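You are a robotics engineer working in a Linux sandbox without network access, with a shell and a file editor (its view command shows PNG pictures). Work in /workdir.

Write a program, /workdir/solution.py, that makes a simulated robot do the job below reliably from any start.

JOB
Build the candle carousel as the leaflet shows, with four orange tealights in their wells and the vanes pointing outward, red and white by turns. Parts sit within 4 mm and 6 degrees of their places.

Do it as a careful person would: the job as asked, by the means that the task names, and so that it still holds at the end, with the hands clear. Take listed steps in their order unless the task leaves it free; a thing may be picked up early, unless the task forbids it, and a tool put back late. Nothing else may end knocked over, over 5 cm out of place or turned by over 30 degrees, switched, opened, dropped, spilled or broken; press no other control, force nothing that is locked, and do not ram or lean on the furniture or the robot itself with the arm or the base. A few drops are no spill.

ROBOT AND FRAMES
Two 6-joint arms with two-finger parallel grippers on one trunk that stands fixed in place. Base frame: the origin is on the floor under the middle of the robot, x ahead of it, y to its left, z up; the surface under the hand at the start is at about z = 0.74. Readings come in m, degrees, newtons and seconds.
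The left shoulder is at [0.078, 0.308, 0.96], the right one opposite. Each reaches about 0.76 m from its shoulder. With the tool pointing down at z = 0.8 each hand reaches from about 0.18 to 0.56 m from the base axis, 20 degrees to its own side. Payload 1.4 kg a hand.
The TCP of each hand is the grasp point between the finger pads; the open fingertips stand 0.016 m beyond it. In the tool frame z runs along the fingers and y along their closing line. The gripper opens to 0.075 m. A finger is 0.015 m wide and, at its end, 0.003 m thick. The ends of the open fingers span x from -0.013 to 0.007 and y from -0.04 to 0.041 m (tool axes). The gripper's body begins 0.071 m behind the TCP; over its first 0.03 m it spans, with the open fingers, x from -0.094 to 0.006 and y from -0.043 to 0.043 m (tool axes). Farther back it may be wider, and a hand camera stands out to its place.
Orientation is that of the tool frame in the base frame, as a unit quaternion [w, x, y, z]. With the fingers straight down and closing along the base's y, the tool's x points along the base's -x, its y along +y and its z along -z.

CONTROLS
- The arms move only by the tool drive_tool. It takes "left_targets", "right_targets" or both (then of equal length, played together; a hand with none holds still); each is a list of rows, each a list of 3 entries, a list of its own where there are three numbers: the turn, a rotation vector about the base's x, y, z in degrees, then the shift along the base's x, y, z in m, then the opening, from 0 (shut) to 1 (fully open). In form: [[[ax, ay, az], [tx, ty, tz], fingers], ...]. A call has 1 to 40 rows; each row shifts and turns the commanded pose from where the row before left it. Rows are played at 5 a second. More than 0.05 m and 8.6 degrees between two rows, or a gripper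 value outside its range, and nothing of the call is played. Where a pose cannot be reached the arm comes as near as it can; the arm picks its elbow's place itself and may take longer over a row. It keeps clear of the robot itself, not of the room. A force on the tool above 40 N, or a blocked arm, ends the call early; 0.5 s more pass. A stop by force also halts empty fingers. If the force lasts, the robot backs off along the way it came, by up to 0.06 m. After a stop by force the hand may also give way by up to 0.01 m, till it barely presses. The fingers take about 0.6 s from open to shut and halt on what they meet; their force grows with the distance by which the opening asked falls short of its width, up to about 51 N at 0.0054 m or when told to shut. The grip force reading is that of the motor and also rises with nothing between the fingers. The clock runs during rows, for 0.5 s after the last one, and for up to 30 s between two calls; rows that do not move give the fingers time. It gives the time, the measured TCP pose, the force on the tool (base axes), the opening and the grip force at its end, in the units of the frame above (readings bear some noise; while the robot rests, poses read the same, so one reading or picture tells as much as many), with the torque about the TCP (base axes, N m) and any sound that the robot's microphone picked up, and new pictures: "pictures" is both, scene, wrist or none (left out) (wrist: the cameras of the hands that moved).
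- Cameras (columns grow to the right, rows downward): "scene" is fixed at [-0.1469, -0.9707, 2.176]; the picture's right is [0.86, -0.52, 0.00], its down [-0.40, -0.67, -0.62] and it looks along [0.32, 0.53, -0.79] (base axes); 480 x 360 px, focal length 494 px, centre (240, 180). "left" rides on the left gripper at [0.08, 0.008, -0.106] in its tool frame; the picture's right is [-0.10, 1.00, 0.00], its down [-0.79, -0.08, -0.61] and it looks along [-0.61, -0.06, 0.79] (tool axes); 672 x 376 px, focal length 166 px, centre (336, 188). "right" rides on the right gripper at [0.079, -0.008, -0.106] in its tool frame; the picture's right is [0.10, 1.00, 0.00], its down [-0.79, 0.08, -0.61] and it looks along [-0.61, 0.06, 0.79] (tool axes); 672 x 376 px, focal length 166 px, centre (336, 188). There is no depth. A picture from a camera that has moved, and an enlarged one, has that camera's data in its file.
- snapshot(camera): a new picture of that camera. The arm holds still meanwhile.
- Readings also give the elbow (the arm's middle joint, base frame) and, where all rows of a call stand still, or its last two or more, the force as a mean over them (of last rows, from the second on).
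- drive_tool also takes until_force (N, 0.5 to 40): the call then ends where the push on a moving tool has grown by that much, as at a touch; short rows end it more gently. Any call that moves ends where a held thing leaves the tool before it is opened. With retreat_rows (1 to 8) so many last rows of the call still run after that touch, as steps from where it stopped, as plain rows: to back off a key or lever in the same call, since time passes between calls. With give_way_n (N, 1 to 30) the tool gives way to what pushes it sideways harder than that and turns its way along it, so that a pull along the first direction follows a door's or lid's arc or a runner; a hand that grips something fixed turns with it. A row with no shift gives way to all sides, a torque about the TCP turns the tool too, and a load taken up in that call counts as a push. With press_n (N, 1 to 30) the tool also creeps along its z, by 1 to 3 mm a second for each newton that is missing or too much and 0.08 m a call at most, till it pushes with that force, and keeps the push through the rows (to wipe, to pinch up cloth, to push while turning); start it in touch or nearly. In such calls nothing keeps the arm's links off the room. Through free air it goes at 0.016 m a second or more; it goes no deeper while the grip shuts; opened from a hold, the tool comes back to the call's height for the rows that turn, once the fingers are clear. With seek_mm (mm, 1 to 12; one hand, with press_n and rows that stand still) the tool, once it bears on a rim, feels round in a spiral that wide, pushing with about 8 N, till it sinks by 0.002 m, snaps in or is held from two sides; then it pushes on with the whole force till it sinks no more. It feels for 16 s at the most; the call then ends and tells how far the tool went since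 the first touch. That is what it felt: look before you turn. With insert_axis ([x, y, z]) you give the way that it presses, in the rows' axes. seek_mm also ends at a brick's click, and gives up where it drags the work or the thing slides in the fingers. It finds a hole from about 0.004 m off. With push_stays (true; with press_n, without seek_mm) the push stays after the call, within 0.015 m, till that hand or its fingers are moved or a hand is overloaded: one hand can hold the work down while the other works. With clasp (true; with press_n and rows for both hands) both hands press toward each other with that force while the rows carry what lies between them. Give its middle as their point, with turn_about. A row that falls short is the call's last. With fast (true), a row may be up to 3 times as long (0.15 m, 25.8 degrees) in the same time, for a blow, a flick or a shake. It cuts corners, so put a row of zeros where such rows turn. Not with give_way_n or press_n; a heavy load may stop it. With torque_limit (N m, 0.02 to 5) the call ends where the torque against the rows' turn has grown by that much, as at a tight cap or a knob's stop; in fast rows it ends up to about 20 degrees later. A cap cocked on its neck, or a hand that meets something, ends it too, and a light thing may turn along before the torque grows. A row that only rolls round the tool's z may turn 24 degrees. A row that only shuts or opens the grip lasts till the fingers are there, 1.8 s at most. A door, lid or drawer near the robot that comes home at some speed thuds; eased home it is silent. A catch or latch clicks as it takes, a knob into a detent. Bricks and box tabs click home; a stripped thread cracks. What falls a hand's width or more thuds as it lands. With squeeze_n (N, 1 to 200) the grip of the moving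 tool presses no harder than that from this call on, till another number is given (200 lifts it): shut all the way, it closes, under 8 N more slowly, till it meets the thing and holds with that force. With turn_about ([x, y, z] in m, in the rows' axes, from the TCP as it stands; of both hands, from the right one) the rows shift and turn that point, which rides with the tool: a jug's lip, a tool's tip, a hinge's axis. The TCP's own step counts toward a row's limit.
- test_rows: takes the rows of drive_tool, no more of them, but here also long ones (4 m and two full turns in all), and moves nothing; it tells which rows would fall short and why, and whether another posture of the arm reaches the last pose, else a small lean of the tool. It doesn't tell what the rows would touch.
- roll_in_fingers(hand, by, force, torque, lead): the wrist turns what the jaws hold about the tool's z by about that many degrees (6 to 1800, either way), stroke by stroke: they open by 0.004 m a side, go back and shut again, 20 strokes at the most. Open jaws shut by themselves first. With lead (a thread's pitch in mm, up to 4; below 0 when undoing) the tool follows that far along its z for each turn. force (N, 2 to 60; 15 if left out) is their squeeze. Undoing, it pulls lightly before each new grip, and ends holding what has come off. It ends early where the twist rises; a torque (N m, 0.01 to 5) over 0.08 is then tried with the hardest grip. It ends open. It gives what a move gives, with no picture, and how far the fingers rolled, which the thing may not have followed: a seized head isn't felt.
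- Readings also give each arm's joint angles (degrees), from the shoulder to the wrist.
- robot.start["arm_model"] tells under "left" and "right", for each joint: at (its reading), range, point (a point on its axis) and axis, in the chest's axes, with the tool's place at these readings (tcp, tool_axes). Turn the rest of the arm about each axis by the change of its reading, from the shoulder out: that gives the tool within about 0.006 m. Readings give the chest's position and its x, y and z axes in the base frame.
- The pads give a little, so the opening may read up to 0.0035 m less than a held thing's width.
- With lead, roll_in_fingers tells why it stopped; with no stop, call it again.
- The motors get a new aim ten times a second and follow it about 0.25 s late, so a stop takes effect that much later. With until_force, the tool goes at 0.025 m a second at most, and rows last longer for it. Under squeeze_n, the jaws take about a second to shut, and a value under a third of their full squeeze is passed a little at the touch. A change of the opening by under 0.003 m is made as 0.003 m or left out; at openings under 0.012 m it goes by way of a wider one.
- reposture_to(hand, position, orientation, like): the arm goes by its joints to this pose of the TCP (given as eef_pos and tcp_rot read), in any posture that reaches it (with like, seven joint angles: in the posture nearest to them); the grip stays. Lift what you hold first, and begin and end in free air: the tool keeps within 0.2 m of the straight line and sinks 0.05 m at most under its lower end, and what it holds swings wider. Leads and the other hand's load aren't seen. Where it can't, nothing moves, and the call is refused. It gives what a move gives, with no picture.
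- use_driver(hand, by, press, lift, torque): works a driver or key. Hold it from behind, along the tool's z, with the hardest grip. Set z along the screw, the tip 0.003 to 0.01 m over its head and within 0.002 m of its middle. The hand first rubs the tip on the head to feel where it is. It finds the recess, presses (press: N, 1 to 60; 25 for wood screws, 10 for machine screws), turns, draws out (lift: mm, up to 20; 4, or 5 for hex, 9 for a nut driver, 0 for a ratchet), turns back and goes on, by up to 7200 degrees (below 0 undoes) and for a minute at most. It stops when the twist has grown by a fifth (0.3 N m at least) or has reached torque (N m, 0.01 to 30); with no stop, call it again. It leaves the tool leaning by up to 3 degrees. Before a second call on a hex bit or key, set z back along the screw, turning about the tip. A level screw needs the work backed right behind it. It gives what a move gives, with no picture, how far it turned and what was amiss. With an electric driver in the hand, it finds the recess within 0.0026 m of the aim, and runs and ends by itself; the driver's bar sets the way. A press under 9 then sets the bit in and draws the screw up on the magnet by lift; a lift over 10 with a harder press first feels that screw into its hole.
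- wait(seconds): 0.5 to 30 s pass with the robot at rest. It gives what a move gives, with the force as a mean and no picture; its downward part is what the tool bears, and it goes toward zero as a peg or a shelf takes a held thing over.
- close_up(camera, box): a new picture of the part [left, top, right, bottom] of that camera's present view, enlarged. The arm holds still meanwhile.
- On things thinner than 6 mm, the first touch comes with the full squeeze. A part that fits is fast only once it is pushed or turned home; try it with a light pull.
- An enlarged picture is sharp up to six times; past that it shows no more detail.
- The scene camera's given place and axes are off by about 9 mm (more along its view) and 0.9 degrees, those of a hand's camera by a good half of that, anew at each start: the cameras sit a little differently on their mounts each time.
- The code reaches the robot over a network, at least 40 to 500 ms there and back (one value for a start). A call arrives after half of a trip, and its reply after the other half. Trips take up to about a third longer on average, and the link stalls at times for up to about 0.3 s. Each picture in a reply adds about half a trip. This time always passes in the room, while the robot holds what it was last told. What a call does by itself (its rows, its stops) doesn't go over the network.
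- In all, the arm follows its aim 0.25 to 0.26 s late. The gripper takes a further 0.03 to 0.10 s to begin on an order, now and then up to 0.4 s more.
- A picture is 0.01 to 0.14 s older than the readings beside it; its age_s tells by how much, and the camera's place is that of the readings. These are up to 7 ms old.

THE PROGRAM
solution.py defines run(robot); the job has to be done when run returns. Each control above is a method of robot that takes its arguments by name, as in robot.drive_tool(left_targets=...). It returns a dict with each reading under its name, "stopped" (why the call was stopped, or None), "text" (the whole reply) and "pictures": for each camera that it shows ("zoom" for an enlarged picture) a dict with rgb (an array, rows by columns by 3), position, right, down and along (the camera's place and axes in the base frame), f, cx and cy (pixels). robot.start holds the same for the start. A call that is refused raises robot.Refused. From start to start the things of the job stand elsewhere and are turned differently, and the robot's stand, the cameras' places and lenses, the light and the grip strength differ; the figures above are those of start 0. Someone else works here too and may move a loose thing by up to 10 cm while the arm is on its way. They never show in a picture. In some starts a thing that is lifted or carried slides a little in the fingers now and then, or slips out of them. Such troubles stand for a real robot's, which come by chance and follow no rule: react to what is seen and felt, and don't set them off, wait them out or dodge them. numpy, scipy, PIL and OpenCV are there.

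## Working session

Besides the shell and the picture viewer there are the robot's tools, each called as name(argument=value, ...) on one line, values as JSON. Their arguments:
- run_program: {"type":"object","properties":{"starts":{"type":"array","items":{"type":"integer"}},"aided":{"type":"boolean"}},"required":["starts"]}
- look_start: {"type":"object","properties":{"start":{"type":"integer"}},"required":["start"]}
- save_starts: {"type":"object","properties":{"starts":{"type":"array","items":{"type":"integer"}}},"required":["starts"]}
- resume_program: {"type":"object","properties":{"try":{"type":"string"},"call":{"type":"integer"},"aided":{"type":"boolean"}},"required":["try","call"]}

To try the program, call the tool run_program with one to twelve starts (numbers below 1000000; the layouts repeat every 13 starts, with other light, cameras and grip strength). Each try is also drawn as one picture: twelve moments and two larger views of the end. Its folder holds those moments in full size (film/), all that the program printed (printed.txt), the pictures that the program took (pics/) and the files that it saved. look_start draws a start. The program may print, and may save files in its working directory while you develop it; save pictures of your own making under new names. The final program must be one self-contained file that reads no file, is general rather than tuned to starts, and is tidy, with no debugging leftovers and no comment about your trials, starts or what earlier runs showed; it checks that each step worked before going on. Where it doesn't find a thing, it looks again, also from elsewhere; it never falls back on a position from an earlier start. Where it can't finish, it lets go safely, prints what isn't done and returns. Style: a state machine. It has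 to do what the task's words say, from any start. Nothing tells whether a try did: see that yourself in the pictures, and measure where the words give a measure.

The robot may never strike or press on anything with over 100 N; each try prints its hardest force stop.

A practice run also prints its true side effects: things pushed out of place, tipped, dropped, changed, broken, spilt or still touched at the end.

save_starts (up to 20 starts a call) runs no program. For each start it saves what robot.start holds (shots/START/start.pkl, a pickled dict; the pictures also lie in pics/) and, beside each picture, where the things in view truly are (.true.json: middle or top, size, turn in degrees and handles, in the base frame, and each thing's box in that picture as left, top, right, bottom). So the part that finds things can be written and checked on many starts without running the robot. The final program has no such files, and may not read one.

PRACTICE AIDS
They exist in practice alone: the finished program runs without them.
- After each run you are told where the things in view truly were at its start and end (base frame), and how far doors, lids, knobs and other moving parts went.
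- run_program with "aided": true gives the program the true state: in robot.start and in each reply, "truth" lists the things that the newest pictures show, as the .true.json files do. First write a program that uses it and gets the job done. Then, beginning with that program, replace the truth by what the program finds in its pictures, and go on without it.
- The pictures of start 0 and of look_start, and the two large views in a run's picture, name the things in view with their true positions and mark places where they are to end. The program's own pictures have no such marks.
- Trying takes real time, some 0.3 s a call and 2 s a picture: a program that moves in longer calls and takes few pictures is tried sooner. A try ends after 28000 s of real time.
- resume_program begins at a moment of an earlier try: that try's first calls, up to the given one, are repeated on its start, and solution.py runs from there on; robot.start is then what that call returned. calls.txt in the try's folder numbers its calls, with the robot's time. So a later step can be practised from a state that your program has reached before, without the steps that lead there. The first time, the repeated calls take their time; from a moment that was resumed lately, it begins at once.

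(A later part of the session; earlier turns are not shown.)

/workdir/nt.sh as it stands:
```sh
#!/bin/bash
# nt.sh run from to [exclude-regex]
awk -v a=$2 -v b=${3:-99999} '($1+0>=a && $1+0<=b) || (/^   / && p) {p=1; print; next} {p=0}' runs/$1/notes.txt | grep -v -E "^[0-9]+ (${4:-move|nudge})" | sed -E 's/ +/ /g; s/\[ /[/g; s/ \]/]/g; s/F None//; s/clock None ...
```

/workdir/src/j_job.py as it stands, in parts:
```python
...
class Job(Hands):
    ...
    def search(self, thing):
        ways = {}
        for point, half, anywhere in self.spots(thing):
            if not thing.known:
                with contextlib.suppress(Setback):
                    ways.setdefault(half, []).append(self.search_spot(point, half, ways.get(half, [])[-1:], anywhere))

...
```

View /workdir/tmp/m.png

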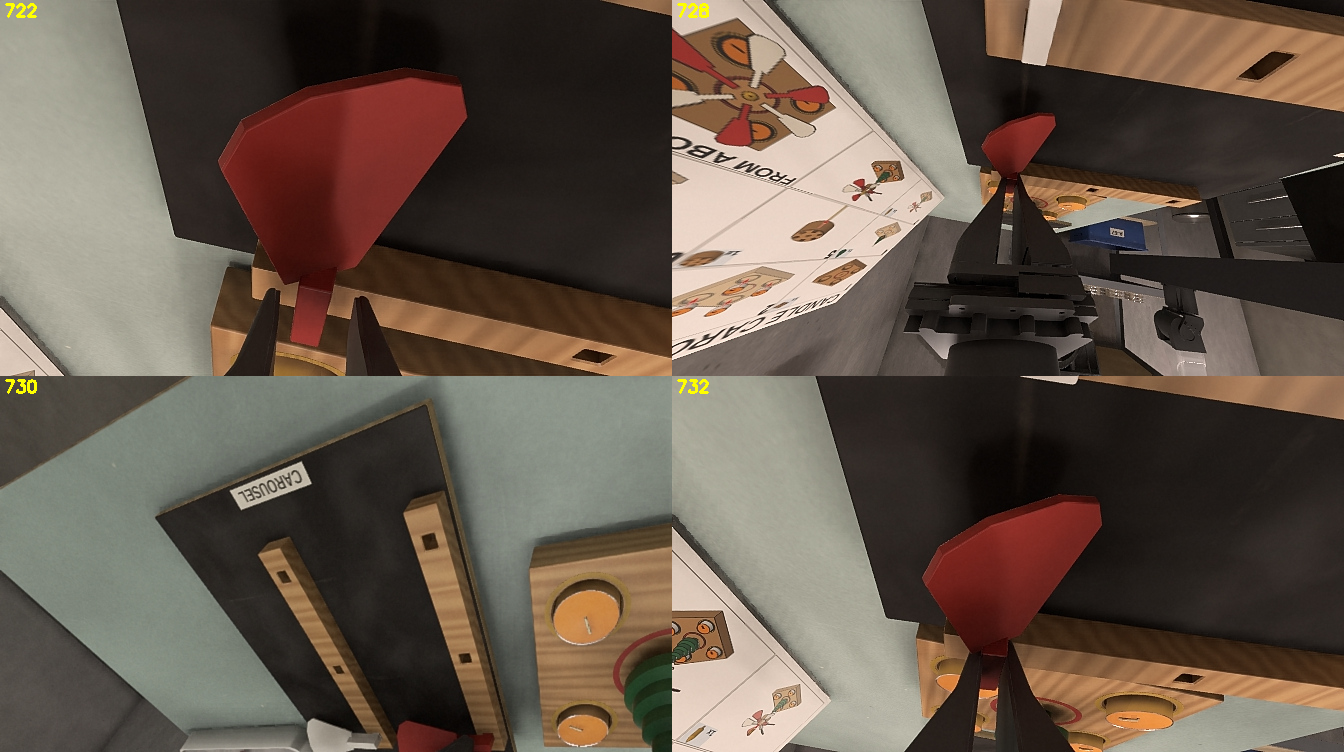

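```bash
cd /workdir && W=220 ./nt.sh 039_start4033 716 746 "xxxx" | grep -v -E "^[0-9]+ (move|nudge)" | head -70; cat src/g_scene.py
```

```text
716 measure left hub ok sup 0.99 shown 1.23 r 0.22 [-1.06 0.7 -1.53 -0.04 -1.1 -1.09]
716 rotor [1.37 -1.84 -0.85 -3.02 -1.51 -2.41]
716 state PICK red vane  real 1605 cpu 83
720 measure right red vane ok sup 1.00 shown 1.11 r 0.15 [-0.22 -0.84 -0.08 0.01 0.11 0.09]
722 measure right red vane ok sup 1.00 shown 1.11 r 0.13 [-0.86 1.4 0.31 0.05 0.08 0.21]
725 grasp right red vane err(tool) [-0.16 0.91 -0.07 -0.3 -0.04 -0.23] q [20.83 66.46 49.36 44.89 62.34 -67.32] G [22.68 -1.47 18.47] [-0.5 0.12 -0.86]
726 width 7.9 9.1
728 measure right vane board NO sup 0.31 shown 3.46 r 0.14 [0.52 0.27 0.97 0.14 -0.08 0.05]
730 measure left vane board ok sup 0.72 shown 5.26 r 0.38 [-1.21 -6.1 5.28 -0.6 -0.47 -0.69]
732 measure right red vane ok sup 1.00 shown 0.80 r 0.12 [-0.45 -0.64 -0.81 -0.56 1.67 0.27]
733 state CARRY red vane clock 1328.2 real 1656 cpu 84
733 carry 5.7 hand over
735 setback the right arm was stopped: stopped in row 26 (right hand): the held thing left the tool; the commanded pose is now the measured one
735 state RECOVER red vane clock 1339.5 real 1683 cpu 85
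741 measure left base NO sup 0.08 shown 5.36 r 0.30 [0.01 -0.28 0.32 -0.05 -0.01 -0.02]
741 base again 0
743 measure left hub NO sup 0.41 shown 1.36 r 0.25 [-3.01 -0.68 0.7 0.35 0.33 2.46]
743 track hub 0.45 0.42 [3.76 -0.41 -0.77 1.69 -2.17 12.39]
743 measure left hub NO sup 0.41 shown 1.36 r 0.25 [-3.01 -0.68 0.7 0.35 0.33 2.46]
743 track hub 0.46 0.42 [16.31 -1.85 2.72 -7.71 -1.35 7.21]
745 measure left hub NO sup 0.38 shown 1.46 r 0.20 [-5.33 3.36 -0.84 -0.38 1.41 6.18]
745 track hub 0.53 0.47 [6.48 2. 9.36 4.48 -9.61 1.29]
745 measure left hub NO sup 0.38 shown 1.46 r 0.20 [-5.33 3.36 -0.84 -0.38 1.41 6.18]
745 track hub 0.57 0.56 [-3.05 -3.21 -0.58 -1.56 -1.7 9.07]
745 rotor [-3.22 -3.81 -3.15 -3.73 -3.55 -3.69]


# ---------------------------------------------------------------- the scene

INVENTORY = list(FLAT) + [HUB, TREE] + [TEALIGHT] * 4 + [FINIAL, SPINDLE] + list(VANES) * 3
WARM = ('wood', 'wax', 'brass')
GRID = 0.003
WORK_AREA = np.stack(np.meshgrid(np.arange(0.1, 0.8, GRID), np.arange(-0.62, 0.66, GRID), TABLE + 0.02), -1)[:, :, 0]


def highest(marked):
    """Of some pairs of a mark and a finding, the one with the highest mark."""
    return max(marked, key=lambda pair: pair[0], default=(0, None))


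class Scene:
    """Both arms and all things, kept up to date from the hand cameras."""

    def __init__(self, robot):
        self.belief = Belief()
        self.arms = [Arm(robot, side, self.belief) for side in ('left', 'right')]
        self.arms[1].partner, self.arms[0].partner = self.arms
        self.things = [Thing(self.belief, kind) for kind in INVENTORY]
        self.base, self.surveyed = self.things[0], False

    def of_kind(self, *kinds):
        return [t for t in self.things if t.kind in kinds]

    def loose(self):
        return [t for t in self.things if t.kind not in FLAT and not t.seat]

    def safe_edge(self):
        """From which x on a thing lies well on the table: the boards and the base stand back from its near edge."""
        return max(t.middle[0] for t in self.of_kind(BASE, *BOARDS) if t.seen) - BOARD_TOP[:, 0].max()

    def blockers(self, *skip):
        found = [(t.shape, t.T) for t in self.things if t.known and t not in skip]
        return found + [(s, arm.T) for arm in self.arms if arm not in skip for s in (jaws(arm.width), PALM)]

    def masks(self, kind, skip=None):
        """What has to be left out of a picture before the kind's colour is judged."""
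        alike = WARM if kind.colour in WARM else (kind.colour,)
        masks = [(jaws(arm.width).pieces + PALM.pieces[:2], arm.T) for arm in self.arms]
        for t in self.things:
            if t.known and t is not skip and (t.kind.colour in alike or kind in BOARDS):
                masks.append((t.shape.pieces, t.T))
            elif t.known and t.kind in BOARDS and kind.colour in WARM[:2]:
                masks.append((t.shape.pieces[1:], t.T))
        return masks

    def look(self, arm, node, points, border=0.006):
        """A picture of some points of the node, wide enough for what is in doubt."""
        H = node.against(arm.camera)
        return arm.look(points, border + 2 * math.sqrt(np.trace(H[:3] @ self.belief.P @ H[:3].T)))

    def weigh(self, arm, node, fit):
        """Corrects the belief by a fit, unless the two are too far apart for both to be right."""
        step, H = gap(node.T, fit.T), fit.rows @ node.against(arm.camera)
        values, turn = fit.values + fit.rows @ step, np.linalg.norm(step[3:])
        bend = doubt(turn * (0.1 * turn + 0.5 * np.linalg.norm(step[:3])) / MM, 0.3 * turn ** 2 / RAD)
        noise = fit.noise + fit.rows @ bend @ fit.rows.T
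        surprise = values @ np.linalg.solve(H @ self.belief.P @ H.T + noise, values)
        note('surprise', surprise)
        if surprise > 45:
            return False
        self.belief.correct(H, values, noise * max(1.0, surprise / 12))
        fit.view.C = arm.camera.T
        return True

    def measure(self, arm, view, node, shape, least=0.55):
        """Fits the shape where the node is thought to be; tells whether the picture bears that out."""
        view.C, H = arm.camera.T, node.against(arm.camera)
        fit = Fit(view, shape, node.T, H @ self.belief.P @ H.T * 1.5 + doubt(0.2, 0.2), self.blockers(node))
        note('fit', arm.side, node, fit, least)
        return fit.support >= least and fit.shown > 0.12 and self.weigh(arm, node, fit)

    def track(self, arm, view, thing, slack, tries=20):
        """Measures a thing that may have shifted by slack (a covariance in its parent's axes), if it is still there."""
        found = self.measure(arm, view, thing, thing.shape, 0.75) or self.retrace(arm, view, thing, slack, tries)
        if found and thing.kind is SPINDLE and thing.parent and not thing.seat:
            self.find_ends(arm, view, thing)
        return found

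    def find_ends(self, arm, view, rod):
        """The spindle's sides don't tell how far it has slid along itself, so this looks where they end."""
        _, P, uv, n, tone, _ = view.edge_points(SHAFT, rod.T, self.blockers(rod))
        if len(P) < 10:
            return
        reach = max(2.5, 0.8 * MM * view.f / np.linalg.norm(rod.middle - view.eye))
        offset, strength = view.find_edges(uv, n, tone, reach)
        within = view.project(apply(rod.T, P * (0.5, 0.5, 1)))[0]
        votes = ((np.abs(offset) < 0.7 * reach) & (strength > 0.025)).any(1) - 1
        votes = votes + view.sample(view.chance('brass'), within[None])[0]
        slide = max(range(-30, 31), key=lambda s: votes[np.abs(P[:, 2] / MM - 75 - s) < 73.5].sum() - 0.5 * abs(s))
        note('ends', slide)
        if abs(slide) > 2:
            axis = np.r_[rod.local[:3, 2], 0, 0, 0] * MM
            rod.absorb(slide * axis)
            rod.loosen(2 * np.outer(axis, axis))
            self.measure(arm, view, rod, rod.shape)

    def retrace(self, arm, view, thing, slack, tries):
        """Fits the thing from many poses within its slack, and takes the best fit if it is good enough."""
        H, kind = thing.against(arm.camera), thing.kind
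        covariance = H @ self.belief.P @ H.T + thing.axes() @ slack @ thing.axes().T + doubt(1.5, 0.5)
        blockers, masks = self.blockers(thing), self.masks(kind, thing)
        steps = RANDOM.multivariate_normal(np.zeros(6), covariance, tries) * np.linspace(0, 1.3, tries)[:, None]
        fits = [Fit(view, thing.shape, nudged(thing.T, step), covariance / 2, blockers) for step in steps]
        fits = sorted(fits, key=lambda fit: -fit.support)[:6]
        mark, fit = highest((fit.support + 0.2 * likeness(view, kind, fit.T, masks), fit) for fit in fits)
        note('track', kind.name, round(mark, 2), round(fit.support, 2), gap(thing.T, fit.T) / np.repeat([MM, RAD], 3))
        if mark < 0.55 or fit.shown < (0.3 if kind is SPINDLE else 0.12):
            return False
        seen = inv(view.C) @ kind.nearest(fit.T, thing.T)
        if self.weigh_again(arm, view, thing, seen):
            return True
        if mark < 0.72:
            return False
        thing.loosen(slack)
        arm.unsettle(np.full(6, 0.7))
        return self.weigh_again(arm, view, thing, seen)

    def settle(self, thing):
        """Corrects the belief where it has the thing sunk into the table or a board."""
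        corners = thing.corners
        depths = TABLE - corners[:, 2]
        for board in self.of_kind(*BOARDS):
            on_board = apply(inv(board.T), corners)
            over = (np.abs(on_board) < BOARD_TOP.max(0) - 0.004)[:, :2].all(1)
            depths = np.where(over, -on_board[:, 2], depths)
        k = np.argmax(depths)
        note('settle', round(depths[k] / MM, 1))
        if depths[k] > 0:
            self.belief.correct(thing.jacobian(corners[k])[2:3], depths[k:k + 1], (0.5 * MM) ** 2)

    def seeds(self, view, kind, skip=None):
        """Places where the picture has a spot of the kind's colour and size that nothing known explains."""
        if kind is LEAFLET:
            return [self.base.middle + (x, y, -0.003) for x, y in ((0.22, 0.03), (0.3, -0.05))]
        if kind in BOARDS:
            return [p for p in [self.beside_base(kind)] if view.inside(view.project(p)[0])]
        masks = self.masks(kind, skip) + [(t.shape.pieces, t.T) for t in self.of_kind(LEAFLET) if t.known]
        field = ramp(view.field(kind.colour, WORK_AREA, masks), 0.35, 0.9)
        size = kind.blob / GRID
        spots = cv2.GaussianBlur(field, (0, 0), size) - cv2.GaussianBlur(field, (0, 0), 2.2 * size)
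        peaks = (spots == ndimage.maximum_filter(spots, int(kind.span / GRID))) & (spots > 0.12)
        return WORK_AREA[peaks][np.argsort(-spots[peaks])]

    def first_doubt(self, kind, view, T):
        """How well a silhouette tells the pose: well across the line of sight, poorly along it."""
        if kind in FLAT:
            return doubt(12, 5) if kind is BASE else doubt([14, 14, 4], [1, 1, 4])
        ray = unit(apply(T, kind.heart) - view.eye)
        covariance = doubt(2, 11)
        covariance[:3, :3] += np.outer(ray, ray) * (0.008 / min(ray[2], -0.4)) ** 2
        lever = carry(T[:3, 3] - apply(T, kind.heart))
        return lever @ covariance @ lever.T

    def guesses(self, view, thing, point):
        kind, floor = thing.kind, TABLE + (0 if thing.kind in FLAT else 0.006)
        if self.base.known and kind not in FLAT:
            top = view.on_level(view.project(point)[0], self.base.T[2, 3])
            floor = top[2] if np.abs(apply(inv(self.base.T), top)).max() < 0.075 else floor
        match = Match(view, kind, point, self.masks(kind, thing), 0.8 if kind in BOARDS else 0.6)
        return match.guesses(floor, 8 if kind.folds == 1 else 4)

    def board_of(self, kind):
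        return self.of_kind(VANE_BOARD if kind in VANES + (VANE_BOARD,) else SPINDLE_BOARD)[0]

    def rack_of(self, thing):
        """The board in one of whose holes the thing stands, if there is one."""
        board = self.board_of(thing.kind)
        steps = [gap(board.T @ place, thing.T) for place in RACKED.get(thing.kind, []) if board.known]
        upright = thing.T[2, 2] > math.cos(15 * RAD)
        return board if upright and any(np.linalg.norm(step[:3]) < 0.015 for step in steps) else None

    def beside_base(self, kind):
        """Roughly where the kind's board lies: the vanes come on the right of the base, the other parts on its left."""
        board = self.board_of(kind)
        return board.middle if board.known else self.base.middle + (0, -0.27 if board.kind is VANE_BOARD else 0.29, 0)

    def likely(self, kind, point):
        """Whether the point is on or near the board on which the kind comes."""
        board = self.board_of(kind)
        return kind in FLAT or (board.known and (np.abs(apply(inv(board.T), point))[:2] < (0.23, 0.19)).all())

    def judge(self, thing, T, views, covariance=None):
        """Refines a guess in each of the pictures in turn; gives how well they bear it out, and the result."""
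        kind, marks, blockers, masks = thing.kind, [], self.blockers(thing), self.masks(thing.kind, thing)
        covariance = self.first_doubt(kind, views[0], T) if covariance is None else covariance
        for view in views:
            fit = Fit(view, kind.shape, T, covariance, blockers)
            marks.append(math.sqrt(fit.support * max(likeness(view, kind, fit.T, masks), 0)))
            T, covariance = fit.T, fit.covariance + doubt(1.5, 1.5)
        return np.mean(marks), T

    def adopt(self, arm, view, thing, T, covariance=None):
        """Takes the thing to be where a search of the picture has found it."""
        T = thing.kind.nearest(T, thing.T)
        seen = inv(view.C) @ T
        if thing.kind in FLAT:
            level = pose(frame(EZ, T[:3, 0]), [*T[:2, 3], TABLE - thing.shape.corners[:, 2].min()])
            thing.reset(level, None, doubt([40, 40, 0.1 if thing is self.base else 1], [0.03, 0.03, 10]))
        else:
            thing.reset(T, None, covariance)
        thing.seen = thing.known = True
        self.weigh_again(arm, view, thing, seen)
        return True

    def weigh_again(self, arm, view, thing, seen):
        """Weighs a pose in the camera's frame that may be far from the belief, in two goes."""
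        for _ in range(2):
            fit = Fit(view, thing.shape, view.C @ seen, doubt(2, 2), self.blockers(thing))
            if not fit.support or not self.weigh(arm, thing, fit):
                return False
        return True

    def find(self, arm, view, thing, points):
        """Searches the picture round the points for the thing; points that lead nowhere are used up.
        One picture tells poorly how a thing leans, so the free holes of its rack and its last pose are tried first."""
        kind, board = thing.kind, self.board_of(thing.kind)
        holes = [board.T @ place for place in RACKED.get(kind, []) if board.known]
        for T in holes + [thing.T] * (thing.seen and kind not in FLAT):
            if not any(t.known and np.linalg.norm(t.T[:3, 3] - T[:3, 3]) < 0.015 for t in self.loose()):
                mark, T = self.judge(thing, T, [view], doubt(3, 2))
                note('find', 'racked', kind.name, round(mark, 2))
                if mark > kind.mark * (0.65 if kind in (SPINDLE, FINIAL) else 1):
                    return self.adopt(arm, view, thing, T, doubt(4, 3))
        while points:
            mark, T = highest(self.judge(thing, T, [view]) for T in self.guesses(view, thing, points.pop(0)))
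            note('find', kind.name, round(mark, 2), T if T is None else apply(T, kind.heart))
            if mark > kind.mark:
                return self.adopt(arm, view, thing, T, 2 * self.first_doubt(kind, view, T))
        return False

    def sight_base(self, arm, view):
        """Measures the base, which ties the arms together, also where it shows far from where it is expected."""
        base = self.base
        if self.measure(arm, view, base, base.shape, 0.7):
            return True
        guesses = [T for point in self.seeds(view, BASE, base)[:2] for T in self.guesses(view, base, point)]
        mark, T = highest(self.judge(base, T, [view]) for T in guesses)
        note('base again', round(mark, 2))
        if mark < BASE.mark:
            return False
        if not self.weigh_again(arm, view, base, inv(view.C) @ BASE.nearest(T, base.T)):
            self.adopt(arm, view, base, T)
        return True

    def scan(self, arm, view, kinds=INVENTORY, anywhere=False):
        """Looks in the picture for the things that are missing."""
        for kind in dict.fromkeys(kinds):
            missing = [t for t in self.of_kind(kind) if not t.known]
            points = self.seeds(view, kind) if missing else []
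            points = [p for p in points if anywhere or self.likely(kind, p)][:len(missing) + 3]
            for thing in missing:
                if self.find(arm, view, thing, points):
                    points = [p for p in points if np.linalg.norm(p - thing.middle) > 0.6 * kind.span]
```

```bash
cd /workdir && cat > tmp/rk.py <<'E'
import glob,re,sys,collections
import numpy as np
rows=[]
for f in sorted(glob.glob('runs/03[2-9]_*/notes.txt')):
    L=[re.sub(r' +',' ',l.strip()).replace('[ ','[') for l in open(f)]
    for i,l in enumerate(L):
        if ' grasp ' in l and 'vane' in l:
            seg=[]
            for k in L[i+1:i+25]:
                if ' state ' in k or ' grasp ' in k: break
                seg.append(k)
            b=[k for k in seg if re.search(r'measure \w+ vane board',k)]
            if not b: continue
            G=re.search(r'G \[(.*?)\] \[(.*?)\]',l); p=np.array(G[1].split(),float); w=np.array(G[2].split(),float)
            wd=re.search(r'width (\S+) (\S+)',' '.join(seg))
            err=np.array(re.search(r'err\(tool\) \[(.*?)\]',l)[1].split(),float)
            stuck=any('sticks' in k for k in seg)
            rows.append((f.split('/')[1],l.split()[0],p,w,float(wd[1]),float(wd[2]),stuck,[re.search(r'board (.*)',k)[1] for k in b],err))
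c=collections.Counter(); s=collections.Counter()
for r in rows:
    key=(r[5],'root' if r[2][0]<40 else 'blade'); c[key]+=1; s[key]+=r[6]
for k in sorted(c): print(k,c[k],s[k])
for r in rows:
    if r[6] or len(r[7])>1: print(r[0],r[1],r[2],r[3],r[4],r[5],'STUCK' if r[6] else '',r[8].round(1),' | '.join(r[7]))
E
./py tmp/rk.py; sed -n 1,273p src/f_arm.py
```

```text
(8.0, 'root') 140 1
(8.6, 'root') 21 2
(9.1, 'root') 8 6
(44.0, 'blade') 1 0
032_start1407 778 [22.68 -1.47 18.47] [-0.5   0.12 -0.86] 8.5 9.1 STUCK [ 0.4 -0.2  0.  -0.3  0.1 -0. ] NO sup 0.52 shown 3.84 r 0.14 [2.37 0.7 0.47 0.21 -0.53 0.04] | NO sup 0.62 shown 6.00 r 0.29 [-2.35 -2.9 3. -0.35 0.1 0.02]
032_start1408 545 [ 8.28 -1.66 19.83] [ 0.26  0.13 -0.96] 8.4 9.1 STUCK [ 0.   0.8 -0.6 -0.1 -0.  -0.3] NO sup 0.37 shown 5.11 r 0.23 [0.18 -0.04 -0.13 -0.07 0.11 0.28] | NO sup 0.54 shown 4.27 r 0.32 [1.28 3.67 1.39 0.43 -0.3 0.32]
033_start1502 475 [22.68 -0.74 18.55] [-0.5   0.06 -0.86] 7.3 8.6 STUCK [-0.5  0.1  0.4 -0.1 -0.1  0.1] NO sup 0.34 shown 4.07 r 0.21 [-0.22 0.09 -0.22 -0.02 0.06 0.04] | NO sup 0.42 shown 6.24 r 0.32 [-2.53 -1.76 0.42 -0.13 0.16 -0.27]
036_start2018 791 [22.68 -1.47 18.47] [-0.5   0.12 -0.86] 8.4 9.1 STUCK [-0.  -0.6 -0.1 -0.  -0.6 -0.2] NO sup 0.46 shown 4.04 r 0.14 [2.27 0.88 0.62 0.23 -0.5 0.13] | NO sup 0.51 shown 5.09 r 0.34 [0.27 -2.57 2.35 -0.31 -0.26 -0.43]
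036_start2031 797 [22.68 -1.47 18.47] [-0.5   0.12 -0.86] 7.8 9.1 STUCK [ 0.2  0.1 -0.4  0.1 -0.1 -0.2] NO sup 0.37 shown 3.36 r 0.14 [0.85 0.33 1.55 0.16 -0.17 0.05] | NO sup 0.33 shown 5.51 r 0.33 [-0.74 -2.8 1.44 -0.21 -0.06 -0.29]
039_start4007 749 [18.68 -1.47 18.47] [-0.5   0.12 -0.86] 8.1 9.1 STUCK [-0.4 -0.2  0.2  0.3  0.3  0.1] NO sup 0.32 shown 3.27 r 0.13 [-0.65 0.02 0.71 -0.02 0.16 -0. ] | NO sup 0.41 shown 5.17 r 0.33 [0.32 -1.72 1.89 -0.16 -0.23 -0.24]
039_start4008 481 [ 8.28 -0.83 19.92] [ 0.26  0.07 -0.96] 7.5 8.6 STUCK [-0.8  0.3  0.2 -0.3 -0.2  0.1] NO sup 0.36 shown 5.09 r 0.24 [0.45 -1.24 1.45 -0.26 -0. 0.16] | NO sup 0.42 shown 4.55 r 0.35 [-1.88 2.57 0.57 0.32 0.03 0.21]
039_start4020 762 [22.68 -1.47 18.47] [-0.5   0.12 -0.86] 8.2 9.1 STUCK [ 0.2 -0.9 -0.5  0.  -0.2  0.8] NO sup 0.37 shown 3.67 r 0.15 [-0.09 -0.43 0.89 -0.01 0.05 -0.08] | NO sup 0.47 shown 5.09 r 0.35 [-3.19 -4.24 1.63 -0.36 0.03 -0.53]
039_start4020 897 [19.84  0.   15.13] [-0.71  0.   -0.71] 7.4 8.0 STUCK [ 0.1  0.8  0.2 -0.2  0.1 -1. ] NO sup 0.41 shown 3.57 r 0.13 [-0.15 0.71 0.57 0. 0.06 -0.23] | NO sup 0.59 shown 5.40 r 0.39 [-2.82 -1.8 0. 0.03 0.05 -0.38]
039_start4021 494 [ 8.28 -0.83 19.92] [ 0.26  0.07 -0.96] 7.8 8.6  [-2.4  0.6 -0.6 -0.1  0.3  0.2] NO sup 0.42 shown 5.44 r 0.25 [0.59 -0.45 0.92 -0.13 0.15 0.46] | ok sup 0.92 shown 4.84 r 0.29 [-0.82 5.91 0.08 0.18 -0.08 0.73]
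039_start4033 725 [22.68 -1.47 18.47] [-0.5   0.12 -0.86] 7.9 9.1  [-0.2  0.9 -0.1 -0.3 -0.  -0.2] NO sup 0.31 shown 3.46 r 0.14 [0.52 0.27 0.97 0.14 -0.08 0.05] | ok sup 0.72 shown 5.26 r 0.38 [-1.21 -6.1 5.28 -0.6 -0.47 -0.69]


# ---------------------------------------------------------------- arms

OPEN, SHUT, FINGERTIP = 0.075, 0.003, 0.016
STANDOFF, HOVER = 0.035, 0.022
JOINT_SETS = [list(s) for n in range(7) for s in itertools.combinations(range(6), n)]


@functools.lru_cache(maxsize=None)
def jaws_shape(opening):
    """Both fingers in the tool frame; the opening is in mm."""
    s = Shape()
    stations = [(16, -5, 0, 2.65), (1.7, -17.6, 0, 5.2), (-10.9, -29.1, 0.75, 7.4), (-26, -42.6, 1.6, 13.7),
                (-36, -53, 2.2, 17.9), (-50, -90, 3.1, 23.7)]
    for side in (1, -1):
        rings = [[(x, side * (opening / 2 + y), z) for x, y in ((6, inner), (back, inner), (back, outer), (6, outer))]
                 for z, back, inner, outer in stations]
        for a, b in zip(rings, rings[1:]):
            s.prism(a, b, 'dark', lambda p, q: p[2] == q[2] == 16 or (p[2] != q[2] and (q[2] > -40 or p[0] > 0)))
        s.box((-94, side * opening / 2, -70), (6, side * (opening / 2 + 28), -50), None)
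    return s.done()


def jaws(width):
    return jaws_shape(round(width / MM))


def palm_shape():
    """The rail, the camera's rod and the camera."""
    s = Shape(3)
    s.box((-94, -45, -101), (6, 45, -70), None)
    s.box((-20, -13, -114), (45, 13, -98), None)
    s.box((45, -23, -124), (99, 23, -89), None)
    return s.done()


PALM = palm_shape()


class Arm(Node):
    """One arm. As a frame it is the tool, where it truly is; q are the true joint angles."""

    # The filter's flaws per joint: offset, sag under the load, play, and what is left over.
    FLAWS = np.array([[1.0, 1.0, 1.2, 2.5, 2.5, 2.5], [0, 0.08, 0.1, 0.5, 0.7, 0],
                      [0.04, 0.05, 0.05, 0.04, 0.04, 0.05], [0.13, 0.17, 0.25, 0.35, 0.25, 0.3]]) * RAD
    USUAL = np.array([[0] * 6, [0, 0.05, 0, 0.3, 0.4, 0], [-0.14, -0.05, -0.03, -0.04, -0.06, 0], [0] * 6]) * RAD
    # How far the aim has to lead a joint before it moves up or down against its friction: unloaded, and per N m.
    FRICTION = np.array([[0.57, 0.39, 0.36, 1.03, 1.25, 0.84], [-0.51, -0.35, -0.82, -1.13, -1.19, -0.86]]) * RAD
    BINDING = np.array([[0, 0.12, 0.12, 0.37, 0, 0], [0, -0.2, -0.11, -0.2, 0, 0]]) * RAD
    SCATTER = np.array([0.08, 0.09, 0.15, 0.13, 0.08, 0.1]) * RAD
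    SPAN = np.array([[-110, -70, 27, -90, 14, -120], [110, 120, 160, 90, 166, 120]]) * RAD
    RADII = np.array([0.045] * 4 + [0.04] * 5 + [0.042, 0.04, 0.04, 0.034, 0.034])

    def __init__(self, robot, side, belief):
        self.robot, self.side, self.sign, self.belief = robot, side, 1 if side == 'left' else -1, belief
        start = robot.start
        self.chain = Chain(start['arm_model'][side], pose(np.array(start['chest axes']).T, start['chest position']))
        self.shoulder = self.chain.points[0]
        lever = carry(-self.shoulder)
        self.parent = Node(belief, np.eye(4), None, lever @ doubt([1.5, 1.5, 5], [0.4, 0.7, 0.05]) @ lever.T)
        self.flaws = self.USUAL.copy()
        self.slot = belief.enrol(self, np.diag(self.FLAWS.ravel() ** 2))
        self.mount = pose(frame([-0.609, -0.06 * self.sign, 0.791], [-0.097 * self.sign, 0.9953, 0]),
                          [0.0798, 0.008 * self.sign, -0.1061])
        self.camera = Node(belief, self.mount, self, doubt([5, 3.5, 5], 0.6))
        self.motors, self.play = None, np.zeros(6)
        self.read(start)
        self.aims_at(self.motors, 0)
        self.opening, self.friction, self.cast = 1.0, self.FRICTION.copy(), np.zeros(2)
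        self.partner = self.held = self.grip = None

    @property
    def load(self):
        return self.held and (self.held.shape, self.held.local)

    def absorb(self, step):
        self.flaws += step.reshape(4, 6)
        self.place()

    def place(self):
        self.q = self.motors + (self.flaws * self.weights).sum(0)
        self.local, self.J = self.chain.jacobian(self.q)
        self.low = np.maximum(self.chain.low, self.SPAN[0]) + self.flaws[0]
        self.high = np.minimum(self.chain.high, self.SPAN[1]) + self.flaws[0]

    def own_jacobian(self):
        return np.hstack([self.J * w for w in self.weights])

    def loads(self, q):
        """The torque of the arm's own weight at each joint."""
        T, P, A = self.chain.links(q)
        places = np.array([P[0], *((P[1:4] + P[2:5]) / 2), P[5], apply(T, (-0.044, 0, -0.09))])
        beyond = np.triu(np.ones((6, 6))) * [0, 1.24, 0.85, 0.46, 0.35, 0.6]
        levers = beyond @ places - beyond.sum(1)[:, None] * P
        return 9.81 * (levers[:, 0] * A[:, 1] - levers[:, 1] * A[:, 0])

    def follow(self, T, q):
        """Takes in where the motors are, from the tool's pose as read and rough joint angles."""
        guess, J = self.chain.jacobian(q)
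        trust = np.repeat([1e4, 1e3], 3)
        q = q + np.linalg.lstsq(np.vstack([J * trust[:, None], np.eye(6) * 1.5e3]),
                                np.r_[gap(guess, T) * trust, np.zeros(6)], rcond=None)[0]
        if self.motors is not None:
            moved = q - self.motors
            self.play = np.clip(self.play + moved / (0.15 * RAD) * (np.abs(moved) > 0.05 * RAD), -1, 1)
            keep = np.exp(-((np.abs(moved) + 0.3 * np.abs(moved).max()) / (25 * RAD)) ** 1.3)
            self.flaws[3] *= keep
            self.unsettle(keep)
        self.motors, self.weights = q, np.array([np.ones(6), self.loads(q), self.play, np.ones(6)])
        self.place()

    def unsettle(self, keep):
        self.belief.fade(slice(self.slot.stop - 6, self.slot.stop), keep, np.diag((1 - keep ** 2) * self.FLAWS[3] ** 2))

    def read(self, reply):
        self.width = reply[self.side + '_gripper_width']
        self.follow(from_reading(reply[self.side + '_eef_pos'], reply[self.side + '_tcp_rot']),
                    np.array(reply[self.side + '_joint angles'])[Chain.JOINTS] * RAD)

    def pose_at(self, q):
        return self.parent.T @ self.chain.forward(q)

    def balls(self, q):
        """The tool's pose, and the middles of balls that cover the links."""
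        T, P, A = self.chain.links(q)
        motor = unit(P[4] - P[5] - (P[4] - P[5]) @ A[5] * A[5])
        middles = [*np.linspace(P[1], P[2], 5)[1:], *np.linspace(P[2], P[3], 6)[1:], P[4] + 0.025 * motor, P[4],
                   (P[3] + P[5]) / 2, P[5] - 0.01 * T[:3, 2], P[5] + 0.02 * T[:3, 2]]
        return self.parent.T @ T, apply(self.parent.T, middles)

    def outline(self, q, width):
        """The arm as the robot reckons it, unaware of its flaws: the tool's pose, the balls, the hand's pieces."""
        T, balls = self.balls(q + self.motors - self.q)
        back = inv(self.parent.T)
        return back @ T, apply(back, balls), np.array(jaws(width).pieces + PALM.pieces)

    def solve(self, T):
        """Joint angles for one pose or many, and how far they are from their ends and from awkward postures."""
        q = self.chain.inverse(inv(self.parent.T) @ T)
        return q, np.nan_to_num(np.minimum(q - self.low, self.high - q).min(-1), nan=-1.0)

    def lens(self, T=None):
        whole = self.robot.start['pictures'][self.side]
        C = self.camera.T if T is None else T @ self.camera.local
        return Lens(C, whole['f'], whole['rgb'].shape[1::-1], (whole['cx'], whole['cy']))

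    def view(self, picture):
        C = pose(frame(picture['along'], picture['right']), picture['position'])
        self.follow(C @ inv(self.mount), self.motors)
        return View(picture, self.camera.T, self.cast)

    def look(self, points, border=0.008):
        """A picture that shows the points as large as is of use."""
        lens = self.lens()
        uv, depth = lens.project(np.atleast_2d(points))
        scale = lens.f / np.maximum(depth, 0.03)
        low = np.clip(uv - border * scale[:, None], 0, lens.size).min(0)
        high = np.clip(uv + border * scale[:, None], 0, lens.size).max(0)
        half = lens.size / 2 * min(1, max(*((high - low) / lens.size), 1 / 6, 0.2 * MM * scale.mean()))
        centre = np.clip((low + high) / 2, half, lens.size - half)
        box = [int(round(x)) for x in (*(centre - half), *(centre + half))]
        return self.view(self.robot.close_up(camera=self.side, box=box)['pictures']['zoom'])

    def drive(self, aims, **options):
        """Plays the motors' aims, in rows that are short enough. The robot adds up the rows as it rounds them."""
        rows = []
        for aim in np.clip(aims, self.chain.low + 0.3 * RAD, self.chain.high - 0.3 * RAD):
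            step = gap(self.command, self.chain.forward(aim))
            count = int(max(np.linalg.norm(step[:3]) / 0.044, np.linalg.norm(step[3:]) / (7.6 * RAD))) + 1
            for q in np.linspace(self.aim, aim, count + 1)[1:]:
                step = gap(self.command, self.chain.forward(q))
                shift, turn = np.round(step[:3], 4), np.round(step[3:] / RAD, 2)
                rows.append([turn.tolist(), shift.tolist(), self.opening])
                self.command = nudged(self.command, np.r_[shift, turn * RAD])
            self.aim = aim
        for first in range(0, len(rows), 40):
            reply = self.robot.drive_tool(**{self.side + '_targets': rows[first:first + 40]}, **options)
            self.read(reply)
            if reply['stopped']:
                for arm in (self, self.partner):
                    arm.aims_at(arm.motors, 4)
                raise Setback(f'the {self.side} arm was stopped: {reply["stopped"]}')
            if 'out of reach' in reply['text']:
                self.aims_at(self.motors + self.lead(0, self.q), 6)
                raise Cramped(f'the {self.side} arm fell short')

    def aims_at(self, aim, astray):
        """Takes note of where the robot aims the motors; the next astray moves are to show that more exactly."""
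        self.aim, self.command, self.astray, self.leaning = aim.copy(), self.chain.forward(aim), astray, np.zeros(6)

    def lead(self, way, q):
        """How far the aim has to lead the joints for them to move that way (1 or -1), or to stay put (0)."""
        up, down = self.friction + self.BINDING * np.abs(self.loads(q))
        return (up + down) / 2 + way * (up - down) / 2

    def motor_step(self, q):
        return q - self.q - self.flaws[1] * (self.loads(q) - self.weights[1])

    def move(self, path, pace=0.04):
        """Runs through the joint angles of path, each joint led by its friction; pace is in m a row."""
        goals = [self.motors] + [self.motors + self.motor_step(q) for q in path]
        steps = [gap(self.chain.forward(a), self.chain.forward(b)) for a, b in zip(goals, goals[1:])]
        marks = np.cumsum([0] + [max(np.linalg.norm(s[:3]), 0.33 * np.linalg.norm(s[3:]), 1e-6) for s in steps])
        times = np.linspace(0, 1, int(1.35 * marks[-1] / pace) + 3)
        times = marks[-1] * (0.3 * times + 0.7 * times ** 2 * (3 - 2 * times))
        ways = np.diff(goals, axis=0)
        ways = np.sign(ways) * (np.abs(ways) > 0.04 * RAD)
        aims = [np.array([np.interp(t, marks, column) for column in np.transpose(goals)]) for t in times]
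        legs = np.minimum(np.searchsorted(marks, times, 'right'), len(ways)) - 1
        aims = [q + self.lead(ways[leg], q) for leg, q in zip(legs, aims)]
        self.leaning = np.zeros(6)
        self.drive(aims + [aims[-1]] * 3 + [goals[-1] + self.lead(0, goals[-1])])
        note('move', self.side, (goals[-1] - goals[0]) / RAD, (self.motors - goals[-1]) / RAD)
        miss = (goals[-1] - self.motors) * (np.abs(goals[-1] - goals[0]) > 1 * RAD)
        if self.astray:
            self.aims_at(self.aim - self.astray / 10 * miss, self.astray - 1)
        else:
            self.friction += 0.2 * np.clip(miss, -0.6 * RAD, 0.6 * RAD) * (ways[-1] == [[1], [-1]])
            self.friction = np.clip(self.friction, self.FRICTION - 0.6 * RAD, self.FRICTION + 0.6 * RAD)

    def relax(self):
        """Aims each joint where it is, so that the arm neither creeps nor presses on anything."""
        self.leaning = np.zeros(6)
        self.drive([self.motors + self.lead(0, self.q)] * 2)

    def fingers(self, width, squeeze=10):
        self.opening = min(1.0, width / OPEN)
        self.drive([self.aim] * (3 if width else 7), squeeze_n=squeeze)

    def glide(self, T, pace=0.008, wholly=True):
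        """Goes straight to the pose T; if not wholly, then as far as the arm can."""
        step = gap(self.T, T)
        count = int(np.linalg.norm(step[:3]) / 0.009) + 1
        q, room = self.solve(np.array([nudged(self.T, step * (k + 1) / count) for k in range(count)]))
        reached = np.minimum.accumulate(room) > -1 * RAD
        if not reached[-1 if wholly else 0] or (wholly and room[-1] < 0.5 * RAD):
            raise Setback(f'the {self.side} arm cannot reach')
        self.move(list(q[reached]), pace)

    def withdraw(self):
        """Draws the fingers back along themselves."""
        self.glide(backed(self.T, STANDOFF), wholly=False)

    def best_step(self, point, step, weights):
        """Joint steps for a small step of a point of the hand; weights @ error tells how much an error matters.
        A joint that is left stuck stays exact, so only those move that gain more than they scatter."""
        J = weights @ carry(point - self.T[:3, 3]) @ np.kron(np.eye(2), self.parent.T[:3, :3]) @ self.J
        want, options = weights @ step, []
        scatter = self.SCATTER / (1, 1, math.sin(self.q[2] / 2), 1, 1, 1)
        for joints in JOINT_SETS:
            A, dq = J[:, joints], np.zeros(6)
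            dq[joints] = np.linalg.solve(A.T @ A + 300 * np.eye(len(joints)), A.T @ want)
            cost = ((J @ dq - want) ** 2).sum() + ((A * scatter[joints]) ** 2).sum() + 0.3 * len(joints)
            outside = (np.minimum(self.q + dq - self.low, self.high - self.q - dq)[joints] < 0).any()
            options.append((cost + 1e3 * outside, joints, dq))
        return min(options, key=lambda option: option[0])[2]

    def nudge(self, point, step, weights):
        """Takes such a step if it does any good. A joint is first led a little short; while it goes on the same way,
        it keeps leaning on its friction."""
        dq = self.best_step(point, step, weights)
        if not dq.any():
            return False
        way, q = np.sign(dq), self.q + dq
        note('before nudge', self)
        dq = self.motor_step(q) * np.abs(way)
        going_on = (way == self.leaning) & (way != 0)
        aim = np.where(going_on, self.aim, self.motors + self.lead(way, q) - way * 0.15 * RAD) + dq
        self.drive(np.linspace(aim - dq, aim, int(np.linalg.norm(step[:3]) / 0.004) + 2)[1:])
        self.leaning = way
        note('nudge', dq / RAD, (self.motors - Dev.motors) / RAD, going_on * 1)
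        return True
```

```bash
cd /workdir && cat >> tmp/rk.py <<'E'
sup=sorted(float(re.search(r'sup (\S+)',r[7][0])[1]) for r in rows if not r[6] and len(r[7])==1)
print(len(sup),sup[:25],np.median(sup))
for r in rows:
    if r[5]==8.6: print(r[0],r[1],r[2],r[3],r[4],'STUCK' if r[6] else '',r[8].round(1),r[7][0][:12])
E
./py tmp/rk.py | tail -23; for r in 039_start4007 039_start4020 036_start2018 036_start2031; do echo == $r; grep -E " (plan|grasp|setback|carry|fork) " runs/$r/notes.txt | awk '$1>690' | sed -E 's/ +/ /g; s/err\(tool\).* G / G /' | head -16| cut -c1-130; done
```

```text
039_start4033 725 [22.68 -1.47 18.47] [-0.5   0.12 -0.86] 7.9 9.1  [-0.2  0.9 -0.1 -0.3 -0.  -0.2] NO sup 0.31 shown 3.46 r 0.14 [0.52 0.27 0.97 0.14 -0.08 0.05] | ok sup 0.72 shown 5.26 r 0.38 [-1.21 -6.1 5.28 -0.6 -0.47 -0.69]
159 [0.75, 0.76, 0.76, 0.78, 0.82, 0.83, 0.84, 0.86, 0.88, 0.88, 0.88, 0.89, 0.89, 0.9, 0.9, 0.9, 0.91, 0.91, 0.91, 0.91, 0.92, 0.92, 0.92, 0.92, 0.93] 0.97
032_start1402 755 [11.5  -0.87 20.47] [ 0.    0.07 -1.  ] 7.5  [ 0.1  0.7  0.3 -0.4  0.6  0.2] ok sup 0.98 
032_start1403 636 [ 9.32 -0.74 18.55] [ 0.5   0.06 -0.86] 7.8  [-0.3 -0.3  0.4  0.2 -0.8 -0.1] ok sup 0.97 
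032_start1407 862 [22.68 -0.74 18.55] [-0.5   0.06 -0.86] 7.4  [ 0.3 -1.  -0.4 -0.1  0.1  0.1] ok sup 0.98 
032_start1407 972 [11.5  -0.87 20.47] [ 0.    0.07 -1.  ] 7.6  [-0.6 -0.6  0.   0.1 -0.2  0. ] ok sup 0.97 
033_start1502 475 [22.68 -0.74 18.55] [-0.5   0.06 -0.86] 7.3 STUCK [-0.5  0.1  0.4 -0.1 -0.1  0.1] NO sup 0.34 
033_start1506 759 [19.72 -0.83 19.92] [-0.26  0.07 -0.96] 7.4  [-1.1 -1.3 -1.4  0.   0.2  0. ] ok sup 0.99 
033_start1511 911 [11.5  -0.87 20.47] [ 0.    0.07 -1.  ] 7.5  [-0.2  0.8 -0.6 -0.1 -0.5 -0. ] ok sup 0.83 
036_start2014 596 [ 9.32 -0.74 18.55] [ 0.5   0.06 -0.86] 7.2  [ 0.5 -0.2  0.3  0.2  0.4 -0.1] ok sup 0.97 
036_start2022 657 [11.5  -0.87 20.47] [ 0.    0.07 -1.  ] 7.1  [ 0.1 -0.2  0.   0.2  0.   0.1] ok sup 0.99 
036_start2035 718 [19.72 -0.83 19.92] [-0.26  0.07 -0.96] 7.6  [-0.6  0.3  0.2 -0.2 -0.   0. ] ok sup 0.98 
036_start2044 797 [11.5  -0.87 20.47] [ 0.    0.07 -1.  ] 7.5  [-0.4  0.1  0.2  0.1  0.4  0.3] ok sup 0.95 
036_start2048 735 [15.72 -0.83 19.92] [-0.26  0.07 -0.96] 7.6  [-0.2 -0.2 -0.   0.2 -0.1 -0.2] ok sup 0.94 
038_start3010 682 [11.5  -0.87 20.47] [ 0.    0.07 -1.  ] 7.7  [ 0.1 -0.6 -0.7  0.2 -0.  -0.1] ok sup 1.00 
039_start4007 793 [19.72 -0.83 19.92] [-0.26  0.07 -0.96] 7.7  [-0.3 -0.9 -0.3  0.1 -0.1  0. ] ok sup 0.98 
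039_start4008 481 [ 8.28 -0.83 19.92] [ 0.26  0.07 -0.96] 7.5 STUCK [-0.8  0.3  0.2 -0.3 -0.2  0.1] NO sup 0.36 
039_start4011 667 [15.72 -0.83 19.92] [-0.26  0.07 -0.96] 7.6  [-0.2  1.   0.1 -0.2  0.2 -0.1] ok sup 0.97 
039_start4015 673 [15.72 -0.83 19.92] [-0.26  0.07 -0.96] 7.7  [ 0.4  4.  -1.  -0.8 -0.3  0.2] ok sup 0.98 
039_start4021 494 [ 8.28 -0.83 19.92] [ 0.26  0.07 -0.96] 7.8  [-2.4  0.6 -0.6 -0.1  0.3  0.2] NO sup 0.42 
039_start4024 613 [19.72 -0.83 19.92] [-0.26  0.07 -0.96] 7.7  [ 0.4 -0.4  0.1 -0.1  0.  -0.1] ok sup 0.99 
039_start4037 794 [15.72 -0.83 19.92] [-0.26  0.07 -0.96] 7.4  [-0.2 -0.2  0.1 -0.2  0.3  0. ] ok sup 0.98 
039_start4050 739 [19.72 -0.83 19.92] [-0.26  0.07 -0.96] 7.5  [ 0.1  0.6  0.7  0.1  0.1 -0.3] ok sup 0.94 
== 039_start4007
698 plan red vane 2 10.7 90
698 fork left 90 90
716 setback no grip is found for the red vane
727 plan red vane 2 11.92 30
727 fork left 30 30
749 grasp right red vane  G [18.68 -1.47 18.47] [-0.5 0.12 -0.86]
757 setback the red vane sticks in its rack
773 plan white vane 2 7.87 -30
773 fork left -30 -30
793 grasp right white vane  G [19.72 -0.83 19.92] [-0.26 0.07 -0.96]
798 carry 7.08 hand over
808 grasp left white vane  G [ 67.55 -14.1 -1.89] [-0.34 0.81 0.47]
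813 carry 4.58 hand over
821 grasp right white vane  G [19.84 0. 15.13] [-0.71 0. -0.71]
826 carry 2.71 fit
875 plan red vane 0 4.48 30
== 039_start4020
716 plan red vane 2 11.98 90
716 fork left 90 90
730 setback no grip is found for the red vane
741 plan red vane 2 12.46 30
741 fork left 30 30
762 grasp right red vane  G [22.68 -1.47 18.47] [-0.5 0.12 -0.86]
770 setback the red vane sticks in its rack
786 plan white vane 2 8.22 -30
786 fork left -30 -30
804 grasp right white vane  G [ 5.62 0. 18.72] [-0.26 0. -0.97]
809 carry 7.32 hand over
823 grasp left white vane  G [ 70.17 -12.62 -1.04] [-0.64 0.66 0.38]
828 carry 5.03 hand over
842 grasp right white vane  G [19.84 0. 15.13] [-0.71 0. -0.71]
847 carry 2.98 fit
874 plan red vane 0 5.98 30
== 036_start2018
691 carry 2.69 hand over
701 grasp right red vane  G [19.84 0. 15.13] [-0.71 0. -0.71]
706 carry 0.65 fit
730 setback the red vane does not go in
733 carry 0.15 fit
764 plan red vane 2 10.24 90
764 fork left 90 90
791 grasp right red vane  G [22.68 -1.47 18.47] [-0.5 0.12 -0.86]
799 setback the red vane sticks in its rack
814 plan white vane 2 8.83 -30
814 fork left -30 -30
834 grasp right white vane  G [ 5.62 0. 18.72] [-0.26 0. -0.97]
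839 carry 5.97 hand over
849 grasp left white vane  G [ 70.17 -12.62 -1.04] [-0.64 0.66 0.38]
854 carry 3.46 hand over
862 grasp right white vane  G [19.84 0. 15.13] [-0.71 0. -0.71]
== 036_start2031
694 grasp right red vane  G [19.84 0. 15.13] [-0.71 0. -0.71]
699 carry 0.73 fit
738 plan red vane 2 11.35 90
738 fork left 90 90
742 setback the hub is not where it was
754 plan red vane 2 10.04 120
754 fork left 120 115
771 fork left 22 22
797 grasp right red vane  G [22.68 -1.47 18.47] [-0.5 0.12 -0.86]
805 setback the red vane sticks in its rack
821 plan white vane 2 8.52 -30
821 fork left -30 -30
839 grasp right white vane  G [ 5.62 0. 18.72] [-0.26 0. -0.97]
844 carry 7.84 hand over
856 grasp left white vane  G [ 70.17 -12.62 -1.04] [-0.64 0.66 0.38]
861 carry 5.35 hand over
```

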